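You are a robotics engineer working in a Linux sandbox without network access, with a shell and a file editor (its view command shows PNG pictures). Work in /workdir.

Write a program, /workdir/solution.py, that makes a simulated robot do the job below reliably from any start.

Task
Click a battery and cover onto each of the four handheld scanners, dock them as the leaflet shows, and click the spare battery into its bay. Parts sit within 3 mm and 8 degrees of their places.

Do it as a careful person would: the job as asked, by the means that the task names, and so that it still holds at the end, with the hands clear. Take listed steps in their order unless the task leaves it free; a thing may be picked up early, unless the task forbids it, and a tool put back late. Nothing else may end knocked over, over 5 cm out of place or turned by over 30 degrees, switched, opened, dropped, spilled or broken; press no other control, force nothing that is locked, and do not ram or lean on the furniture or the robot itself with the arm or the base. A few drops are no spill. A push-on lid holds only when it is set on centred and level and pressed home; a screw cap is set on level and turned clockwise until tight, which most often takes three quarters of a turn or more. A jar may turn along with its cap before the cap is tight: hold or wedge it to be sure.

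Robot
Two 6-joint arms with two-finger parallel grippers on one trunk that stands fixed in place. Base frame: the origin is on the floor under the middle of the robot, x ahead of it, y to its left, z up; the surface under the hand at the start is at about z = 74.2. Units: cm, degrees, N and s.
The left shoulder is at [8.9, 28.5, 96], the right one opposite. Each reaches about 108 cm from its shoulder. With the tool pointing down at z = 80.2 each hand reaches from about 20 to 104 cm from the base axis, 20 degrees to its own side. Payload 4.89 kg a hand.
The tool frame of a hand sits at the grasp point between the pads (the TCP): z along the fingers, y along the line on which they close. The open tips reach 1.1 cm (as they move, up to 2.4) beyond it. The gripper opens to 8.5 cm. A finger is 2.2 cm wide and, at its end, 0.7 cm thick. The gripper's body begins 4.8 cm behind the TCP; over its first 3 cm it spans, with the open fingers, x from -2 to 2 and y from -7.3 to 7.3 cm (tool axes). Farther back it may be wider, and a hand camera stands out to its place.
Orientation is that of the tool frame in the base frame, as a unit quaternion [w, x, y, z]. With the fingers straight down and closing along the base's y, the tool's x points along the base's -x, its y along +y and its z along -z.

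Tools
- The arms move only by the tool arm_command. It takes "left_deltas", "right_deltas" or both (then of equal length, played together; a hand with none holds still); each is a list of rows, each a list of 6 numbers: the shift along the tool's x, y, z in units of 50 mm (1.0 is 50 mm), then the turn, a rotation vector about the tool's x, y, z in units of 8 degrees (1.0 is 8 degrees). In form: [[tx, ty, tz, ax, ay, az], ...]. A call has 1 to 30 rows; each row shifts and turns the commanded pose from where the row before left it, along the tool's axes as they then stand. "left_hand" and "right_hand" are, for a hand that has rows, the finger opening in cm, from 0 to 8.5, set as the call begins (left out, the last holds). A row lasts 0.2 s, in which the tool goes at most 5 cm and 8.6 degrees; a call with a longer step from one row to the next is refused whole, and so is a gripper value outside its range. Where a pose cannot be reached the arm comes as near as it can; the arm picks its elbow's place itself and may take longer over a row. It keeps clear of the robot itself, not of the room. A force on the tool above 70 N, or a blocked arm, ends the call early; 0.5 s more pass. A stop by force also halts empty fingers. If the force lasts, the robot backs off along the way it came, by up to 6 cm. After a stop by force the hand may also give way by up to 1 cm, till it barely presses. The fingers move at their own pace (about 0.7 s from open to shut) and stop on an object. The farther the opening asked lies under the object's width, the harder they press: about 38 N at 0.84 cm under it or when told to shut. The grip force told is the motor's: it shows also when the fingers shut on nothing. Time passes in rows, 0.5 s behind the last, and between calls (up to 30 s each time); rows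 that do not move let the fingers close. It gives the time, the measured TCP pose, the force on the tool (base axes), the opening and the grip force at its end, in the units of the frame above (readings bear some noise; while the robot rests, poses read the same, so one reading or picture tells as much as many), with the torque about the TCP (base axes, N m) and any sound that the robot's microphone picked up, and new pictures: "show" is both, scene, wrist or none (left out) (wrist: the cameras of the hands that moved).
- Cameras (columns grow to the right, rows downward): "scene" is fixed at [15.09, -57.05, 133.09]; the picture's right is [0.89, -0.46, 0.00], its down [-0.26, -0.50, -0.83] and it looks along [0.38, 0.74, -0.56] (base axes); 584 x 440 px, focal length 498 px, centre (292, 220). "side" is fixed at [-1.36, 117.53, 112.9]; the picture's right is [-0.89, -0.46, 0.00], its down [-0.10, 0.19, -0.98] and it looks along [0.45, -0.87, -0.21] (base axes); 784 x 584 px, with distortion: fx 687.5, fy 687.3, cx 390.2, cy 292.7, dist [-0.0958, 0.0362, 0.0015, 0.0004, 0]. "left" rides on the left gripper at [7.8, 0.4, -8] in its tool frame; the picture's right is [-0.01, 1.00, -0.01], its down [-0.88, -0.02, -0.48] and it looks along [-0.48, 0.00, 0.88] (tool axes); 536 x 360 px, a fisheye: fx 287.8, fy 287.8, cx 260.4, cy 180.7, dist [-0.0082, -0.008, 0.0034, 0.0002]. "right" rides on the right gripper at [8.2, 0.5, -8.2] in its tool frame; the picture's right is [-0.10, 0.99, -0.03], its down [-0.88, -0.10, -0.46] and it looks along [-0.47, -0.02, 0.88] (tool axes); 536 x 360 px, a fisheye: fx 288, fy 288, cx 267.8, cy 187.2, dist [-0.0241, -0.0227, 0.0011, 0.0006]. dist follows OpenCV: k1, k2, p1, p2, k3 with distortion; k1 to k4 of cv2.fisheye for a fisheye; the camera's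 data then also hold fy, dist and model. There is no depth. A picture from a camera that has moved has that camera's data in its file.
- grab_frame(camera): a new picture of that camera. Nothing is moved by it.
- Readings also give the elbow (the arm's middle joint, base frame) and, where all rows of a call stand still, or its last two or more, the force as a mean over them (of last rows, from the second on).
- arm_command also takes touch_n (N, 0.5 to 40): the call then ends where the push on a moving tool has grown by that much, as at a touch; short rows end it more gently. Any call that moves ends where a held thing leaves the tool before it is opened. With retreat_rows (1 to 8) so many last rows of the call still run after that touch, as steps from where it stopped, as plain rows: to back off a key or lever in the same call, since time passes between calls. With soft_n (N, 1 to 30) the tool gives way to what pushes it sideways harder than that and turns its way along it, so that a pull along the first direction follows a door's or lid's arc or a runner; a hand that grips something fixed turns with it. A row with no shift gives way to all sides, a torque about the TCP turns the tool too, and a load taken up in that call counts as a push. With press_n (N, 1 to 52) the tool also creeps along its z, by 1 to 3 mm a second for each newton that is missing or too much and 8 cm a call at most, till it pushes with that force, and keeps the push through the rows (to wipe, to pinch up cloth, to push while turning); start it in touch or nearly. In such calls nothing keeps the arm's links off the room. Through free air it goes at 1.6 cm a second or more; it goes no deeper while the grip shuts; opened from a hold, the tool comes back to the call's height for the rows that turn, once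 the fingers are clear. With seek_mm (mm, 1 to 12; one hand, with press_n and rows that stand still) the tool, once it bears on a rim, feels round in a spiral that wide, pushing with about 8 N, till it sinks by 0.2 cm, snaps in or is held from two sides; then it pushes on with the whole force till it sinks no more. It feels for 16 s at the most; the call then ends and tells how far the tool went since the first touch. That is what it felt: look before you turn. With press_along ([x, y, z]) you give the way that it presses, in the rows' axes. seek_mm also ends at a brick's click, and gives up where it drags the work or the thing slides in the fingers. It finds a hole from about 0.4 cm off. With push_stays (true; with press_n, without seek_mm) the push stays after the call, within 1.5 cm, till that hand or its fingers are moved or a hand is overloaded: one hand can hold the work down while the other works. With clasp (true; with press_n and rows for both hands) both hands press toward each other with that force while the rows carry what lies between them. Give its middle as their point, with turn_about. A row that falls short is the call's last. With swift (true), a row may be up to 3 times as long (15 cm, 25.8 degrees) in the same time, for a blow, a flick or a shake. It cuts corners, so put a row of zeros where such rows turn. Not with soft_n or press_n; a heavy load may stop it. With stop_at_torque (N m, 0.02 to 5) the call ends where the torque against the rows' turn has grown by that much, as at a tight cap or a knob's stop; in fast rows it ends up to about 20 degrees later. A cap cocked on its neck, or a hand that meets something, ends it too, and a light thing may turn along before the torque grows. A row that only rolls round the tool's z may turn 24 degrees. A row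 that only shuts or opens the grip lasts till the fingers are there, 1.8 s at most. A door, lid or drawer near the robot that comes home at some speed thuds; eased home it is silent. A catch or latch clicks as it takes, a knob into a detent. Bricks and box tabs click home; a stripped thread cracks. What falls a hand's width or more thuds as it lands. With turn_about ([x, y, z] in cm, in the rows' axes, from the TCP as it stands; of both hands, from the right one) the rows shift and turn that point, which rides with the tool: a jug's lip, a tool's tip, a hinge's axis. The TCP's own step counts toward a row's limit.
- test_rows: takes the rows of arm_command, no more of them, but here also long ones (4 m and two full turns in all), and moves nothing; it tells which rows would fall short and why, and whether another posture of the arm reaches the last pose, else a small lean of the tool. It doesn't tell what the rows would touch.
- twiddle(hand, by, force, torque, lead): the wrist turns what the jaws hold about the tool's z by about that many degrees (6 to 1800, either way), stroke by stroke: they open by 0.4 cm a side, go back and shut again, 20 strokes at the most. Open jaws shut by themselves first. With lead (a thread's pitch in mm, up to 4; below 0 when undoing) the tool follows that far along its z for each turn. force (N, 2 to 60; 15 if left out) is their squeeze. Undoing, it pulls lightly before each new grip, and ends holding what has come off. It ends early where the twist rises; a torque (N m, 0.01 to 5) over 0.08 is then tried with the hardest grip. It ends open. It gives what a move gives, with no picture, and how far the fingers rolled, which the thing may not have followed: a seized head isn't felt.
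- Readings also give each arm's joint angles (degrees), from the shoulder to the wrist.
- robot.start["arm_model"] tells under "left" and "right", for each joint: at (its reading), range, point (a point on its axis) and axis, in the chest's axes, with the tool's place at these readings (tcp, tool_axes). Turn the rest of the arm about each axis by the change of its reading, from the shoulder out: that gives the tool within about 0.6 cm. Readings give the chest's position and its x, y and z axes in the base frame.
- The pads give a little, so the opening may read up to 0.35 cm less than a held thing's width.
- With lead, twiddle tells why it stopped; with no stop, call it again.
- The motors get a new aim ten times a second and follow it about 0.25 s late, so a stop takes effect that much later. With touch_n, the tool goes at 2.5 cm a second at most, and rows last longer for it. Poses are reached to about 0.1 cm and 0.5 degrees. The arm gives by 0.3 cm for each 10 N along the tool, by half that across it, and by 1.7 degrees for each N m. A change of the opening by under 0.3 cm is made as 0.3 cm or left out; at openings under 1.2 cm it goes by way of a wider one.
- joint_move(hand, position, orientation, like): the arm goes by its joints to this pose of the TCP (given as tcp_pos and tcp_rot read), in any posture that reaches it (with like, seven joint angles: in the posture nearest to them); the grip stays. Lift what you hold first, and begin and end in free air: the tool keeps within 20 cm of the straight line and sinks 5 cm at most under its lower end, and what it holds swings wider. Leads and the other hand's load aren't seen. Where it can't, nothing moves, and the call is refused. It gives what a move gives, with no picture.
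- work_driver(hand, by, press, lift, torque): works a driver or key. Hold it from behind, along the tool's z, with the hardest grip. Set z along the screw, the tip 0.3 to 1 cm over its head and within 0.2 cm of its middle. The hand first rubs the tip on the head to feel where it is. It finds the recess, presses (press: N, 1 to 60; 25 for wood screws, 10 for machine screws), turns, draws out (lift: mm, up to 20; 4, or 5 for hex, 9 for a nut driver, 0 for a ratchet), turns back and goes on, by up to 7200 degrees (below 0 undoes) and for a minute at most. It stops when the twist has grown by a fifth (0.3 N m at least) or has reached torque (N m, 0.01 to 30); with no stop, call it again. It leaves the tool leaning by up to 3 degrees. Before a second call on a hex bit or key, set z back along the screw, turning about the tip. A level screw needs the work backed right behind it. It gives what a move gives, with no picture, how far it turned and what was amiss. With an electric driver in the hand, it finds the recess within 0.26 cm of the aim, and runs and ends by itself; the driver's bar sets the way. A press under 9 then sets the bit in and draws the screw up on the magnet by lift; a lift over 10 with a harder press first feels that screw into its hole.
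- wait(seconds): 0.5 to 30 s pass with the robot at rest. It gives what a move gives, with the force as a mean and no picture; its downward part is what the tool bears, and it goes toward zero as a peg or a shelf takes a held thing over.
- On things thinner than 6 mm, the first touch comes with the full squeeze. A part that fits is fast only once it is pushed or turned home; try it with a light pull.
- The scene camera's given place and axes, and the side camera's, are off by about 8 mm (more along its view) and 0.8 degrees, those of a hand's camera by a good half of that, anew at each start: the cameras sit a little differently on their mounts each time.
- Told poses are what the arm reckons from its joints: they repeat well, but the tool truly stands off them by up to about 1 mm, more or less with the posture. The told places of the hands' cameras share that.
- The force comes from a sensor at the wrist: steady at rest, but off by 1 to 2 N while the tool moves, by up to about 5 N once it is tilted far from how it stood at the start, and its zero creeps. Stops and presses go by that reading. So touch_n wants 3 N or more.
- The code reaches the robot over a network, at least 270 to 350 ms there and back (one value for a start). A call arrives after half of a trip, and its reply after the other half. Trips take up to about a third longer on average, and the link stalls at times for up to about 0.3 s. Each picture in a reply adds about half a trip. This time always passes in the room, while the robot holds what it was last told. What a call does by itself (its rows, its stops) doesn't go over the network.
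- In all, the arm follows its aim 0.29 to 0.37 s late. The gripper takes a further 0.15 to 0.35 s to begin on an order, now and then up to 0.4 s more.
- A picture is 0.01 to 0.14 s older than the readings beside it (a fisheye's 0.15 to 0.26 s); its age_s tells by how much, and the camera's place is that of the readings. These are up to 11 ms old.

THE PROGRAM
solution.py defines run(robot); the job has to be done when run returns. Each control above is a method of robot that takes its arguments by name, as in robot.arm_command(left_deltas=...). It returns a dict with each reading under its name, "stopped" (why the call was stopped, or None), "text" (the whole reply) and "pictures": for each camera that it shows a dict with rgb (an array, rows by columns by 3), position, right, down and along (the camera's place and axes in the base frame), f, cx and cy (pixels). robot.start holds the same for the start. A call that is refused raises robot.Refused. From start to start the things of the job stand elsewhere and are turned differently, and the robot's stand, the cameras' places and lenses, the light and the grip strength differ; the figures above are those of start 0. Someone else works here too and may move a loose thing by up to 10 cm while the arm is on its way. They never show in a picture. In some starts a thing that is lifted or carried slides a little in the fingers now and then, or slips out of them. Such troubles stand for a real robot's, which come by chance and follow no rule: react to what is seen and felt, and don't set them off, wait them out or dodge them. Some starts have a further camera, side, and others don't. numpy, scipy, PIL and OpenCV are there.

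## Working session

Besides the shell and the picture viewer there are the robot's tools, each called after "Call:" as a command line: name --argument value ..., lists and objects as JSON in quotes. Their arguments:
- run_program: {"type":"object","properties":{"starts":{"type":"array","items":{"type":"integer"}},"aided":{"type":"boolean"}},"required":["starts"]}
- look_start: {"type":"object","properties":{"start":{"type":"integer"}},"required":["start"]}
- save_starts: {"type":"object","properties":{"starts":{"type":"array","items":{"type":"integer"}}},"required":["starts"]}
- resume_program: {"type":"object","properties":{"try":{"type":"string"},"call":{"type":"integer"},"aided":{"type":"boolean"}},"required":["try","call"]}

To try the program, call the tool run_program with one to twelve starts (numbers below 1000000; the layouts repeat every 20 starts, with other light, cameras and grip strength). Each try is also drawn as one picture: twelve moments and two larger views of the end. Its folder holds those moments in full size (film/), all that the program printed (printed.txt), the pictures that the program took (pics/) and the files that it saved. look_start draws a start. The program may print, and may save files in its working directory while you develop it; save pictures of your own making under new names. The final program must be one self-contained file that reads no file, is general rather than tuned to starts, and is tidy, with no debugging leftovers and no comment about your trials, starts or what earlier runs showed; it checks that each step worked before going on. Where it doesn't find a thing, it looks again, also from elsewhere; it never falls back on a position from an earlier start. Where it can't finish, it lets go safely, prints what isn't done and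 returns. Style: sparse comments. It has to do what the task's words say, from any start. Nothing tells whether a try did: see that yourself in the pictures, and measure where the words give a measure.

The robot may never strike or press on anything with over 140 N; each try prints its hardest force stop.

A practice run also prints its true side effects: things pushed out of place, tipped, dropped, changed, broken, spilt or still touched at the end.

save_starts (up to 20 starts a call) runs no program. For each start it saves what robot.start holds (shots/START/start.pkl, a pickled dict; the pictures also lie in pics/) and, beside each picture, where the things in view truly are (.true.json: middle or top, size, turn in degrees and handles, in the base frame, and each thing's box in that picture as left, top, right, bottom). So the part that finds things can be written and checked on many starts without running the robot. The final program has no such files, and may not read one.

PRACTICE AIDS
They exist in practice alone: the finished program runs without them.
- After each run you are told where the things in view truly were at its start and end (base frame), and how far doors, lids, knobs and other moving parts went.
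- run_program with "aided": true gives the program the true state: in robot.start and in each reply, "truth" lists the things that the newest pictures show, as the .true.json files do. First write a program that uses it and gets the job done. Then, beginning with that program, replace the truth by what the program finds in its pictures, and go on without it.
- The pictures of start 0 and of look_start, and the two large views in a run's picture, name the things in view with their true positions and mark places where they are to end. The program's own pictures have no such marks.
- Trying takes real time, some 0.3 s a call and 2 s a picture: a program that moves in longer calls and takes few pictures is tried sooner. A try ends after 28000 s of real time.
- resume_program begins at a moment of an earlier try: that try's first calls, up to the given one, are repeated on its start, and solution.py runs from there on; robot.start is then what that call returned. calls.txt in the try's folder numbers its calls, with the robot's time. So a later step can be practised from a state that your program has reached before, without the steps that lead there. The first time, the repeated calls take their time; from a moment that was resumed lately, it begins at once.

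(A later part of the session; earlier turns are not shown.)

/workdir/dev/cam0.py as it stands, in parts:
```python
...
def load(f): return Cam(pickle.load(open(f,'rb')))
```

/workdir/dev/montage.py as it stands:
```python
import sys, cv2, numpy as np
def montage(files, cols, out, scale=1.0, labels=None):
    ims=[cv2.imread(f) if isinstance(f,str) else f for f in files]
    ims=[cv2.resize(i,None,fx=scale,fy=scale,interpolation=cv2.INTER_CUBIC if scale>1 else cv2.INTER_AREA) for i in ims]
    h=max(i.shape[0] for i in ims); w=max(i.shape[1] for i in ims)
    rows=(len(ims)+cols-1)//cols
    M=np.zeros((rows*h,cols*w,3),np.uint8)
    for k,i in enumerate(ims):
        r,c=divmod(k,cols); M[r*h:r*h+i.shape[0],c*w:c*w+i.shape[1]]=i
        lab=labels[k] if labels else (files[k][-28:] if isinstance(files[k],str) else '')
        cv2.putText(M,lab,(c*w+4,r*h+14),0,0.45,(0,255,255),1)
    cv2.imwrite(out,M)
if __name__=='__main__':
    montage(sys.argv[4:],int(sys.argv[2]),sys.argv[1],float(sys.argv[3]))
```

Call:
run_program --starts '[110,111,112,113,114,115,116,117,118,119]' --aided true

```text
start 110: the program ran to its end; ended at 66 s after 32 calls; force stops 0; side effects: none; picture: runs/010_start110/film.png
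truly, at the start (base frame, cm): charging dock middle [78.3, -7.2, 76.5], turned -92.0 degrees; handheld scanner middle [59.5, 14.9, 75.5], turned -90.0 degrees; handheld scanner middle [60.3, 3.9, 75.5], turned -98.0 degrees; handheld scanner middle [60.4, -8.2, 75.5], turned -72.0 degrees; handheld scanner middle [61.2, -16.8, 75.5], turned -80.0 degrees; scanner battery middle [55.2, 25.7, 75.0], turned -140.0 degrees; scanner battery middle [89.9, -0.2, 75.0], turned -126.0 degrees; scanner battery middle [83.4, -31.2, 75.0], turned -144.0 degrees; scanner battery middle [69.0, -36.0, 75.0], turned 3.0 degrees; scanner battery middle [89.6, 24.5, 75.0], turned -149.0 degrees; battery cover middle [64.5, 25.3, 75.2], turned 151.0 degrees; battery cover middle [56.0, -36.6, 75.2], turned -7.0 degrees; battery cover middle [92.2, -30.2, 75.2], turned 87.0 degrees; battery cover middle [76.4, 18.5, 75.2], turned 167.0 degrees; small parcel middle [64.3, -50.6, 78.3], turned -91.0 degrees; small parcel middle [64.4, -58.6, 78.9], turned -89.0 degrees
truly, at the end (base frame, cm): charging dock middle [78.3, -7.2, 76.5], turned -92.0 degrees; handheld scanner middle [59.5, 14.9, 75.5], turned -90.0 degrees; handheld scanner middle [60.3, 3.9, 75.5], turned -98.0 degrees; handheld scanner middle [60.4, -8.2, 75.5], turned -72.0 degrees; handheld scanner middle [61.2, -16.8, 75.5], turned -80.0 degrees; scanner battery middle [55.2, 25.7, 75.0], turned -140.0 degrees; scanner battery middle [89.9, -0.2, 75.0], turned -126.0 degrees; scanner battery middle [83.4, -31.2, 75.0], turned -144.0 degrees; scanner battery middle [69.0, -36.0, 75.0], turned 3.0 degrees; scanner battery middle [89.6, 24.5, 75.0], turned -149.0 degrees; battery cover middle [64.5, 25.3, 75.2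], turned 151.0 degrees; battery cover middle [56.0, -36.6, 75.2], turned -7.0 degrees; battery cover middle [92.2, -30.2, 75.2], turned 87.0 degrees; battery cover middle [76.4, 18.5, 75.2], turned 167.0 degrees; orange plug middle [53.8, 47.2, 75.0], turned 1.0 degrees; orange plug middle [57.4, 47.3, 75.0], turned 1.0 degrees
-10.265000000000002

start 111: the program ran to its end; ended at 69 s after 32 calls; force stops 0; side effects: none; picture: runs/010_start111/film.png
truly, at the start (base frame, cm): charging dock middle [69.1, 14.1, 76.9], turned -86.0 degrees; handheld scanner middle [47.4, 24.0, 75.9], turned -97.0 degrees; handheld scanner middle [49.1, 14.4, 75.9], turned -99.0 degrees; handheld scanner middle [50.1, 2.0, 75.9], turned -94.0 degrees; handheld scanner middle [51.8, -7.8, 75.9], turned -71.0 degrees; scanner battery middle [45.2, 35.3, 75.5], turned 0.0 degrees; scanner battery middle [55.5, 33.5, 75.5], turned 107.0 degrees; scanner battery middle [55.3, -15.3, 75.5], turned -156.0 degrees; scanner battery middle [79.7, -19.0, 75.5], turned -93.0 degrees; scanner battery middle [77.7, 36.8, 75.5], turned -7.0 degrees; battery cover middle [47.2, -18.4, 75.7], turned -1.0 degrees; battery cover middle [71.1, 39.0, 75.7], turned -6.0 degrees; battery cover middle [64.2, -16.7, 75.7], turned 5.0 degrees; battery cover middle [53.5, 45.5, 75.7], turned 132.0 degrees; orange plug middle [48.1, 49.9, 75.4], turned -27.0 degrees; small parcel middle [58.2, -30.6, 78.8], turned -92.0 degrees
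truly, at the end (base frame, cm): charging dock middle [69.1, 14.1, 76.9], turned -86.0 degrees; handheld scanner middle [47.4, 24.0, 75.9], turned -97.0 degrees; handheld scanner middle [49.1, 14.4, 75.9], turned -99.0 degrees; handheld scanner middle [50.1, 2.0, 75.9], turned -94.0 degrees; handheld scanner middle [51.8, -7.8, 75.9], turned -71.0 degrees; scanner battery middle [45.2, 35.3, 75.5], turned 0.0 degrees; scanner battery middle [55.5, 33.5, 75.5], turned 107.0 degrees; scanner battery middle [55.3, -15.3, 75.5], turned -156.0 degrees; scanner battery middle [79.7, -19.0, 75.5], turned -93.0 degrees; scanner battery middle [77.7, 36.8, 75.5], turned -7.0 degrees; battery cover middle [47.2, -18.4, 75.7], turned -1.0 degrees; battery cover middle [71.1, 39.0, 75.7], turned -6.0 degrees; battery cover middle [64.2, -16.7, 75.7], turned 5.0 degrees; battery cover middle [53.5, 45.5, 75.7], turned 132.0 degrees; orange plug middle [42.4, 60.8, 75.4], turned -95.0 degrees; orange plug middle [48.1, 49.9, 75.4], turned -27.0 degrees
12.665

start 112: the program ran to its end; ended at 67 s after 32 calls; force stops 0; side effects: none; picture: runs/010_start112/film.png
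truly, at the start (base frame, cm): charging dock middle [76.1, 9.2, 75.9], turned -67.0 degrees; handheld scanner middle [55.2, 36.1, 74.9], turned -62.0 degrees; handheld scanner middle [59.5, 8.3, 74.9], turned -59.0 degrees; handheld scanner middle [61.2, -2.8, 74.9], turned -67.0 degrees; handheld scanner middle [62.6, -14.3, 74.9], turned 111.0 degrees; scanner battery middle [51.1, 14.5, 74.5], turned -114.0 degrees; scanner battery middle [86.7, 19.1, 74.5], turned 135.0 degrees; scanner battery middle [64.3, 30.4, 74.5], turned 28.0 degrees; scanner battery middle [58.4, 17.8, 74.5], turned -130.0 degrees; scanner battery middle [80.5, -20.1, 74.5], turned 70.0 degrees; battery cover middle [61.2, -26.7, 74.7], turned 153.0 degrees; battery cover middle [71.9, -24.0, 74.7], turned 59.0 degrees; battery cover middle [75.8, 34.8, 74.7], turned 58.0 degrees; battery cover middle [88.9, -17.2, 74.7], turned -73.0 degrees; orange lead middle [62.6, 45.6, 74.2]; orange lead middle [61.1, 46.4, 74.4]
truly, at the end (base frame, cm): charging dock middle [76.1, 9.2, 75.9], turned -67.0 degrees; handheld scanner middle [55.2, 36.1, 74.9], turned -62.0 degrees; handheld scanner middle [59.5, 8.3, 74.9], turned -59.0 degrees; handheld scanner middle [61.2, -2.8, 74.9], turned -67.0 degrees; handheld scanner middle [62.6, -14.3, 74.9], turned 111.0 degrees; scanner battery middle [51.1, 14.5, 74.5], turned -114.0 degrees; scanner battery middle [86.7, 19.1, 74.5], turned 135.0 degrees; scanner battery middle [64.3, 30.4, 74.5], turned 28.0 degrees; scanner battery middle [58.4, 17.8, 74.5], turned -130.0 degrees; scanner battery middle [80.5, -20.1, 74.5], turned 70.0 degrees; battery cover middle [61.2, -26.7, 74.7], turned 153.0 degrees; battery cover middle [71.9, -24.0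, 74.7], turned 59.0 degrees; battery cover middle [75.8, 34.8, 74.7], turned 58.0 degrees; battery cover middle [88.9, -17.2, 74.7], turned -73.0 degrees; orange plug middle [41.3, 55.2, 74.4], turned 13.0 degrees; orange plug middle [48.3, 56.8, 74.4], turned 13.0 degrees
7.154999999999999

start 113: the program ran to its end; ended at 69 s after 32 calls; force stops 0; side effects: none; picture: runs/010_start113/film.png
truly, at the start (base frame, cm): charging dock middle [66.5, 18.6, 75.4], turned -83.0 degrees; handheld scanner middle [45.7, 31.7, 74.4], turned -72.0 degrees; handheld scanner middle [49.6, 25.2, 74.4], turned -72.0 degrees; handheld scanner middle [49.3, 11.7, 74.4], turned -66.0 degrees; handheld scanner middle [52.1, 2.3, 74.4], turned -89.0 degrees; scanner battery middle [48.8, 53.6, 73.9], turned -170.0 degrees; scanner battery middle [62.9, 42.8, 73.9], turned 130.0 degrees; scanner battery middle [74.0, 54.0, 73.9], turned -92.0 degrees; scanner battery middle [49.4, 41.2, 73.9], turned -65.0 degrees; scanner battery middle [79.6, 13.3, 73.9], turned 32.0 degrees; battery cover middle [51.7, -11.6, 74.1], turned 27.0 degrees; battery cover middle [58.9, -6.8, 74.1], turned -134.0 degrees; battery cover middle [76.4, 31.5, 74.1], turned 165.0 degrees; battery cover middle [79.9, -7.9, 74.1], turned 14.0 degrees; small parcel middle [58.5, -23.3, 77.2], turned -82.0 degrees; orange lead middle [54.1, 58.6, 73.6]
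truly, at the end (base frame, cm): charging dock middle [66.5, 18.6, 75.4], turned -83.0 degrees; handheld scanner middle [45.7, 31.7, 74.4], turned -72.0 degrees; handheld scanner middle [49.6, 25.2, 74.4], turned -72.0 degrees; handheld scanner middle [49.3, 11.7, 74.4], turned -66.0 degrees; handheld scanner middle [52.1, 2.3, 74.4], turned -89.0 degrees; scanner battery middle [48.8, 53.6, 73.9], turned -170.0 degrees; scanner battery middle [62.9, 42.8, 73.9], turned 130.0 degrees; scanner battery middle [74.0, 54.0, 73.9], turned -92.0 degrees; scanner battery middle [49.4, 41.2, 73.9], turned -65.0 degrees; scanner battery middle [79.6, 13.3, 73.9], turned 32.0 degrees; battery cover middle [51.7, -11.6, 74.1], turned 27.0 degrees; battery cover middle [58.9, -6.8, 74.1], turned -134.0 degrees; battery cover middle [76.4, 31.5, 74.1], turned 165.0 degrees; battery cover middle [79.9, -7.9, 74.1], turned 14.0 degrees; orange plug middle [40.1, 56.4, 73.9], turned -69.0 degrees; orange plug middle [38.0, 58.0, 73.9], turned -71.0 degrees
25.525000000000002

start 114: the program ran to its end; ended at 66 s after 32 calls; force stops 0; side effects: none; picture: runs/010_start114/film.png
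truly, at the start (base frame, cm): charging dock middle [65.6, -11.5, 75.6], turned -89.0 degrees; handheld scanner middle [43.3, 11.1, 74.6], turned -11.0 degrees; handheld scanner middle [47.5, -5.0, 74.6], turned -97.0 degrees; handheld scanner middle [46.1, -13.0, 74.6], turned -100.0 degrees; handheld scanner middle [43.7, -26.7, 74.6], turned -103.0 degrees; scanner battery middle [39.8, -36.8, 74.1], turned 64.0 degrees; scanner battery middle [60.8, 13.7, 74.1], turned 34.0 degrees; scanner battery middle [56.4, 25.1, 74.1], turned -145.0 degrees; scanner battery middle [64.4, 23.9, 74.1], turned -64.0 degrees; scanner battery middle [75.1, 17.6, 74.1], turned -39.0 degrees; battery cover middle [45.7, 23.7, 74.3], turned 66.0 degrees; battery cover middle [56.3, -34.6, 74.3], turned -11.0 degrees; battery cover middle [75.7, -43.5, 74.3], turned 35.0 degrees; battery cover middle [62.6, -41.5, 74.3], turned 180.0 degrees; small parcel middle [55.7, -55.4, 76.9], turned -103.0 degrees; small parcel middle [42.3, -50.2, 77.5], turned -105.0 degrees
truly, at the end (base frame, cm): charging dock middle [65.6, -11.5, 75.6], turned -89.0 degrees; handheld scanner middle [43.3, 11.1, 74.6], turned -11.0 degrees; handheld scanner middle [47.5, -5.0, 74.6], turned -97.0 degrees; handheld scanner middle [46.1, -13.0, 74.6], turned -100.0 degrees; handheld scanner middle [43.7, -26.7, 74.6], turned -103.0 degrees; scanner battery middle [39.8, -36.8, 74.1], turned 64.0 degrees; scanner battery middle [60.8, 13.7, 74.1], turned 34.0 degrees; scanner battery middle [56.4, 25.1, 74.1], turned -145.0 degrees; scanner battery middle [64.4, 23.9, 74.1], turned -64.0 degrees; scanner battery middle [75.1, 17.6, 74.1], turned -39.0 degrees; battery cover middle [45.7, 23.7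, 74.3], turned 66.0 degrees; battery cover middle [56.3, -34.6, 74.3], turned -11.0 degrees; battery cover middle [75.7, -43.5, 74.3], turned 35.0 degrees; battery cover middle [62.6, -41.5, 74.3], turned 180.0 degrees; orange plug middle [47.0, 45.5, 74.1], turned -8.0 degrees; orange plug middle [50.6, 45.1, 74.1], turned -8.0 degrees
-9.934999999999999

start 115: the program ran to its end; ended at 67 s after 32 calls; force stops 0; side effects: none; picture: runs/010_start115/film.png
truly, at the start (base frame, cm): charging dock middle [71.1, 18.7, 76.2], turned -86.0 degrees; handheld scanner middle [51.4, 26.8, 75.2], turned -81.0 degrees; handheld scanner middle [52.5, 17.8, 75.2], turned -75.0 degrees; handheld scanner middle [52.8, 10.3, 75.2], turned -73.0 degrees; handheld scanner middle [55.5, 2.3, 75.2], turned -76.0 degrees; scanner battery middle [61.2, -12.9, 74.7], turned -1.0 degrees; scanner battery middle [54.6, 45.8, 74.7], turned 82.0 degrees; scanner battery middle [83.1, 15.9, 74.7], turned 154.0 degrees; scanner battery middle [52.8, -11.1, 74.7], turned 11.0 degrees; scanner battery middle [71.7, -5.2, 74.7], turned 84.0 degrees; battery cover middle [87.6, 41.6, 74.9], turned 135.0 degrees; battery cover middle [50.8, 36.9, 74.9], turned 28.0 degrees; battery cover middle [64.9, 42.1, 74.9], turned -127.0 degrees; battery cover middle [85.5, -11.4, 74.9], turned 85.0 degrees; orange plug middle [44.3, 55.6, 74.7], turned -77.0 degrees; orange lead middle [58.5, 57.2, 74.4]
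truly, at the end (base frame, cm): charging dock middle [71.1, 18.7, 76.2], turned -86.0 degrees; handheld scanner middle [51.4, 26.8, 75.2], turned -81.0 degrees; handheld scanner middle [52.5, 17.8, 75.2], turned -75.0 degrees; handheld scanner middle [52.8, 10.3, 75.2], turned -73.0 degrees; handheld scanner middle [55.5, 2.3, 75.2], turned -76.0 degrees; scanner battery middle [61.2, -12.9, 74.7], turned -1.0 degrees; scanner battery middle [54.6, 45.8, 74.7], turned 82.0 degrees; scanner battery middle [83.1, 15.9, 74.7], turned 154.0 degrees; scanner battery middle [52.8, -11.1, 74.7], turned 11.0 degrees; scanner battery middle [71.7, -5.2, 74.7], turned 84.0 degrees; battery cover middle [87.6, 41.6, 74.9], turned 135.0 degrees; battery cover middle [50.8, 36.9, 74.9], turned 28.0 degrees; battery cover middle [64.9, 42.1, 74.9], turned -127.0 degrees; battery cover middle [85.5, -11.4, 74.9], turned 85.0 degrees; orange plug middle [44.3, 55.6, 74.7], turned -77.0 degrees; orange plug middle [42.9, 61.2, 74.7], turned -98.0 degrees
22.335

start 116: the program ran to its end; ended at 70 s after 32 calls; force stops 0; side effects: none; picture: runs/010_start116/film.png
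truly, at the start (base frame, cm): charging dock middle [67.4, 15.6, 75.8], turned -81.0 degrees; handheld scanner middle [46.3, 29.6, 74.8], turned -101.0 degrees; handheld scanner middle [44.6, 15.4, 74.8], turned -82.0 degrees; handheld scanner middle [50.7, 7.3, 74.8], turned -86.0 degrees; handheld scanner middle [49.9, -5.1, 74.8], turned -83.0 degrees; scanner battery middle [37.6, 37.8, 74.4], turned 93.0 degrees; scanner battery middle [38.5, 44.7, 74.4], turned 79.0 degrees; scanner battery middle [93.4, -0.8, 74.4], turned -108.0 degrees; scanner battery middle [65.9, 38.6, 74.4], turned 116.0 degrees; scanner battery middle [50.5, -18.8, 74.4], turned 68.0 degrees; battery cover middle [61.4, 51.0, 74.6], turned -95.0 degrees; battery cover middle [57.6, -13.6, 74.6], turned 10.0 degrees; battery cover middle [66.5, -11.8, 74.6], turned 46.0 degrees; battery cover middle [48.1, 40.7, 74.6], turned 10.0 degrees; small parcel middle [57.4, -28.9, 77.7], turned -79.0 degrees; orange plug middle [65.0, 56.4, 74.3], turned -85.0 degrees
truly, at the end (base frame, cm): charging dock middle [67.4, 15.6, 75.8], turned -81.0 degrees; handheld scanner middle [46.3, 29.6, 74.8], turned -101.0 degrees; handheld scanner middle [44.6, 15.4, 74.8], turned -82.0 degrees; handheld scanner middle [50.7, 7.3, 74.8], turned -86.0 degrees; handheld scanner middle [49.9, -5.1, 74.8], turned -83.0 degrees; scanner battery middle [37.6, 37.8, 74.4], turned 93.0 degrees; scanner battery middle [38.5, 44.7, 74.4], turned 79.0 degrees; scanner battery middle [93.4, -0.8, 74.4], turned -108.0 degrees; scanner battery middle [65.9, 38.6, 74.4], turned 116.0 degrees; scanner battery middle [50.5, -18.8, 74.4], turned 68.0 degrees; battery cover middle [61.4, 51.0, 74.6], turned -95.0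 degrees; battery cover middle [57.6, -13.6, 74.6], turned 10.0 degrees; battery cover middle [66.5, -11.8, 74.6], turned 46.0 degrees; battery cover middle [48.1, 40.7, 74.6], turned 10.0 degrees; orange plug middle [37.8, 48.9, 74.3], turned -57.0 degrees; orange plug middle [36.6, 60.5, 74.3], turned -103.0 degrees
12.345000000000002

start 117: the program ran to its end; ended at 69 s after 32 calls; force stops 0; side effects: none; picture: runs/010_start117/film.png
truly, at the start (base frame, cm): charging dock middle [77.1, 6.9, 75.9], turned -85.0 degrees; handheld scanner middle [57.9, 24.1, 74.9], turned 120.0 degrees; handheld scanner middle [58.4, 14.5, 74.9], turned -75.0 degrees; handheld scanner middle [58.0, 5.4, 74.9], turned -80.0 degrees; handheld scanner middle [60.8, -2.8, 74.9], turned -84.0 degrees; scanner battery middle [50.6, 36.2, 74.4], turned 70.0 degrees; scanner battery middle [80.7, -19.9, 74.4], turned -112.0 degrees; scanner battery middle [75.7, 38.2, 74.4], turned 131.0 degrees; scanner battery middle [82.3, 45.5, 74.4], turned 12.0 degrees; scanner battery middle [85.6, 36.9, 74.4], turned 134.0 degrees; battery cover middle [65.3, -16.3, 74.6], turned -37.0 degrees; battery cover middle [61.6, 37.0, 74.6], turned -30.0 degrees; battery cover middle [87.5, 10.1, 74.6], turned -169.0 degrees; battery cover middle [99.4, -17.8, 74.6], turned -141.0 degrees; small parcel middle [71.9, -29.7, 77.7], turned -96.0 degrees; orange lead middle [64.9, 47.1, 74.1]
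truly, at the end (base frame, cm): charging dock middle [77.1, 6.9, 75.9], turned -85.0 degrees; handheld scanner middle [57.9, 24.1, 74.9], turned 120.0 degrees; handheld scanner middle [58.4, 14.5, 74.9], turned -75.0 degrees; handheld scanner middle [58.0, 5.4, 74.9], turned -80.0 degrees; handheld scanner middle [60.8, -2.8, 74.9], turned -84.0 degrees; scanner battery middle [50.6, 36.2, 74.4], turned 70.0 degrees; scanner battery middle [80.7, -19.9, 74.4], turned -112.0 degrees; scanner battery middle [75.7, 38.2, 74.4], turned 131.0 degrees; scanner battery middle [82.3, 45.5, 74.4], turned 12.0 degrees; scanner battery middle [85.6, 36.9, 74.4], turned 134.0 degrees; battery cover middle [65.3, -16.3, 74.6], turned -37.0 degrees; battery cover middle [61.6, 37.0, 74.6], turned -30.0 degrees; battery cover middle [87.5, 10.1, 74.6], turned -169.0 degrees; battery cover middle [99.4, -17.8, 74.6], turned -141.0 degrees; orange plug middle [47.4, 62.0, 74.4], turned 6.0 degrees; orange plug middle [51.0, 62.4, 74.4], turned 6.0 degrees
10.510000000000002

start 118: the program ran to its end; ended at 69 s after 32 calls; force stops 0; side effects: none; picture: runs/010_start118/film.png
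truly, at the start (base frame, cm): charging dock middle [77.7, 12.9, 77.0], turned -74.0 degrees; handheld scanner middle [56.4, 29.8, 76.0], turned -91.0 degrees; handheld scanner middle [58.4, 17.5, 76.0], turned -68.0 degrees; handheld scanner middle [58.7, 9.0, 76.0], turned -78.0 degrees; handheld scanner middle [59.9, -0.2, 76.0], turned -88.0 degrees; scanner battery middle [52.2, 45.3, 75.5], turned 151.0 degrees; scanner battery middle [63.9, -13.9, 75.5], turned -176.0 degrees; scanner battery middle [63.1, 47.9, 75.5], turned 113.0 degrees; scanner battery middle [63.0, 40.5, 75.5], turned -47.0 degrees; scanner battery middle [72.5, -14.2, 75.5], turned -61.0 degrees; battery cover middle [55.2, -14.7, 75.7], turned 95.0 degrees; battery cover middle [79.9, 47.4, 75.7], turned 151.0 degrees; battery cover middle [75.4, 39.2, 75.7], turned -145.0 degrees; battery cover middle [94.3, -19.5, 75.7], turned -88.0 degrees; small parcel middle [61.7, -30.2, 78.8], turned -83.0 degrees; small parcel middle [63.0, -38.2, 79.4], turned -81.0 degrees
truly, at the end (base frame, cm): charging dock middle [77.7, 12.9, 77.0], turned -74.0 degrees; handheld scanner middle [56.4, 29.8, 76.0], turned -91.0 degrees; handheld scanner middle [58.4, 17.5, 76.0], turned -68.0 degrees; handheld scanner middle [58.7, 9.0, 76.0], turned -78.0 degrees; handheld scanner middle [59.9, -0.2, 76.0], turned -88.0 degrees; scanner battery middle [52.2, 45.3, 75.5], turned 151.0 degrees; scanner battery middle [63.9, -13.9, 75.5], turned -176.0 degrees; scanner battery middle [63.1, 47.9, 75.5], turned 113.0 degrees; scanner battery middle [63.0, 40.5, 75.5], turned -47.0 degrees; scanner battery middle [72.5, -14.2, 75.5], turned -61.0 degrees; battery cover middle [55.2, -14.7, 75.7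], turned 95.0 degrees; battery cover middle [79.9, 47.4, 75.7], turned 151.0 degrees; battery cover middle [75.4, 39.2, 75.7], turned -145.0 degrees; battery cover middle [94.3, -19.5, 75.7], turned -88.0 degrees; orange plug middle [50.3, 54.7, 75.5], turned -121.0 degrees; orange plug middle [49.7, 50.9, 75.5], turned -82.0 degrees
right [69.   9.3 92.3] err [-1.59 -1.96  1.37] 2.89 roll 1 [28.7, 71.9, 0.0, 2.3, 50.5, 89.1, 2.7] ext 84.3
8.35

start 119: the program ran to its end; ended at 72 s after 32 calls; force stops 0; side effects: none; picture: runs/010_start119/film.png
truly, at the start (base frame, cm): charging dock middle [64.8, 23.2, 76.1], turned -73.0 degrees; handheld scanner middle [43.9, 32.7, 75.1], turned -104.0 degrees; handheld scanner middle [45.5, 24.0, 75.1], turned -107.0 degrees; handheld scanner middle [49.2, 11.0, 75.1], turned -58.0 degrees; handheld scanner middle [52.8, 2.1, 75.1], turned -62.0 degrees; scanner battery middle [54.2, 45.2, 74.6], turned 106.0 degrees; scanner battery middle [37.3, 43.8, 74.6], turned 134.0 degrees; scanner battery middle [88.5, -3.6, 74.6], turned -145.0 degrees; scanner battery middle [50.2, -9.8, 74.6], turned -76.0 degrees; scanner battery middle [72.4, 37.4, 74.6], turned -49.0 degrees; battery cover middle [69.9, 50.1, 74.8], turned 50.0 degrees; battery cover middle [59.5, -8.5, 74.8], turned 26.0 degrees; battery cover middle [72.8, 1.6, 74.8], turned 85.0 degrees; battery cover middle [50.0, 52.1, 74.8], turned -94.0 degrees; orange lead middle [52.5, 61.8, 74.3]; orange plug middle [60.5, 62.3, 74.6], turned -106.0 degrees
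truly, at the end (base frame, cm): charging dock middle [64.8, 23.2, 76.1], turned -73.0 degrees; handheld scanner middle [43.9, 32.7, 75.1], turned -104.0 degrees; handheld scanner middle [45.5, 24.0, 75.1], turned -107.0 degrees; handheld scanner middle [49.2, 11.0, 75.1], turned -58.0 degrees; handheld scanner middle [52.8, 2.1, 75.1], turned -62.0 degrees; scanner battery middle [54.2, 45.2, 74.6], turned 106.0 degrees; scanner battery middle [37.3, 43.8, 74.6], turned 134.0 degrees; scanner battery middle [88.5, -3.6, 74.6], turned -145.0 degrees; scanner battery middle [50.2, -9.8, 74.6], turned -76.0 degrees; scanner battery middle [72.4, 37.4, 74.6], turned -49.0 degrees; battery cover middle [69.9, 50.1, 74.8], turned 50.0 degrees; battery cover middle [59.5, -8.5, 74.8], turned 26.0 degrees; battery cover middle [72.8, 1.6, 74.8], turned 85.0 degrees; battery cover middle [50.0, 52.1, 74.8], turned -94.0 degrees; orange plug middle [40.2, 56.8, 74.6], turned -47.0 degrees; orange plug middle [35.8, 52.6, 74.6], turned -58.0 degrees
25.330000000000002
```

```bash
cd /workdir && ls runs/009_start101 runs/009_start101/pics | head -70; python3 - <<'E'
import pickle,cv2,sys
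sys.path.insert(0,'dev')
from montage import montage
ims=[pickle.load(open(f'runs/009_start102/{h}{i}.pkl','rb'))['rgb'][...,::-1].copy() for h in 'lr' for i in range(6)]
montage(ims,3,'tmp/m1.png',1.0,[f'{h}{i}' for h in 'lr' for i in range(6)])
E
```

```text
runs/009_start101:
calls.txt
film
film.png
l0.pkl
l1.pkl
l2.pkl
l3.pkl
l4.pkl
l5.pkl
l6.pkl
pics
printed.txt
r0.pkl
r1.pkl
r2.pkl
r3.pkl
r4.pkl
r5.pkl
r6.pkl
solution.py

runs/009_start101/pics:
000_left.json
000_left.png
000_right.json
000_right.png
000_scene.json
000_scene.png
000_side.json
000_side.png
004_left.json
004_left.png
006_left.json
006_left.png
009_left.json
009_left.png
011_left.json
011_left.png
014_left.json
014_left.png
017_left.json
017_left.png
019_left.json
019_left.png
025_right.json
025_right.png
027_right.json
027_right.png
030_right.json
030_right.png
032_right.json
032_right.png
035_right.json
035_right.png
038_right.json
038_right.png
040_right.json
040_right.png
```

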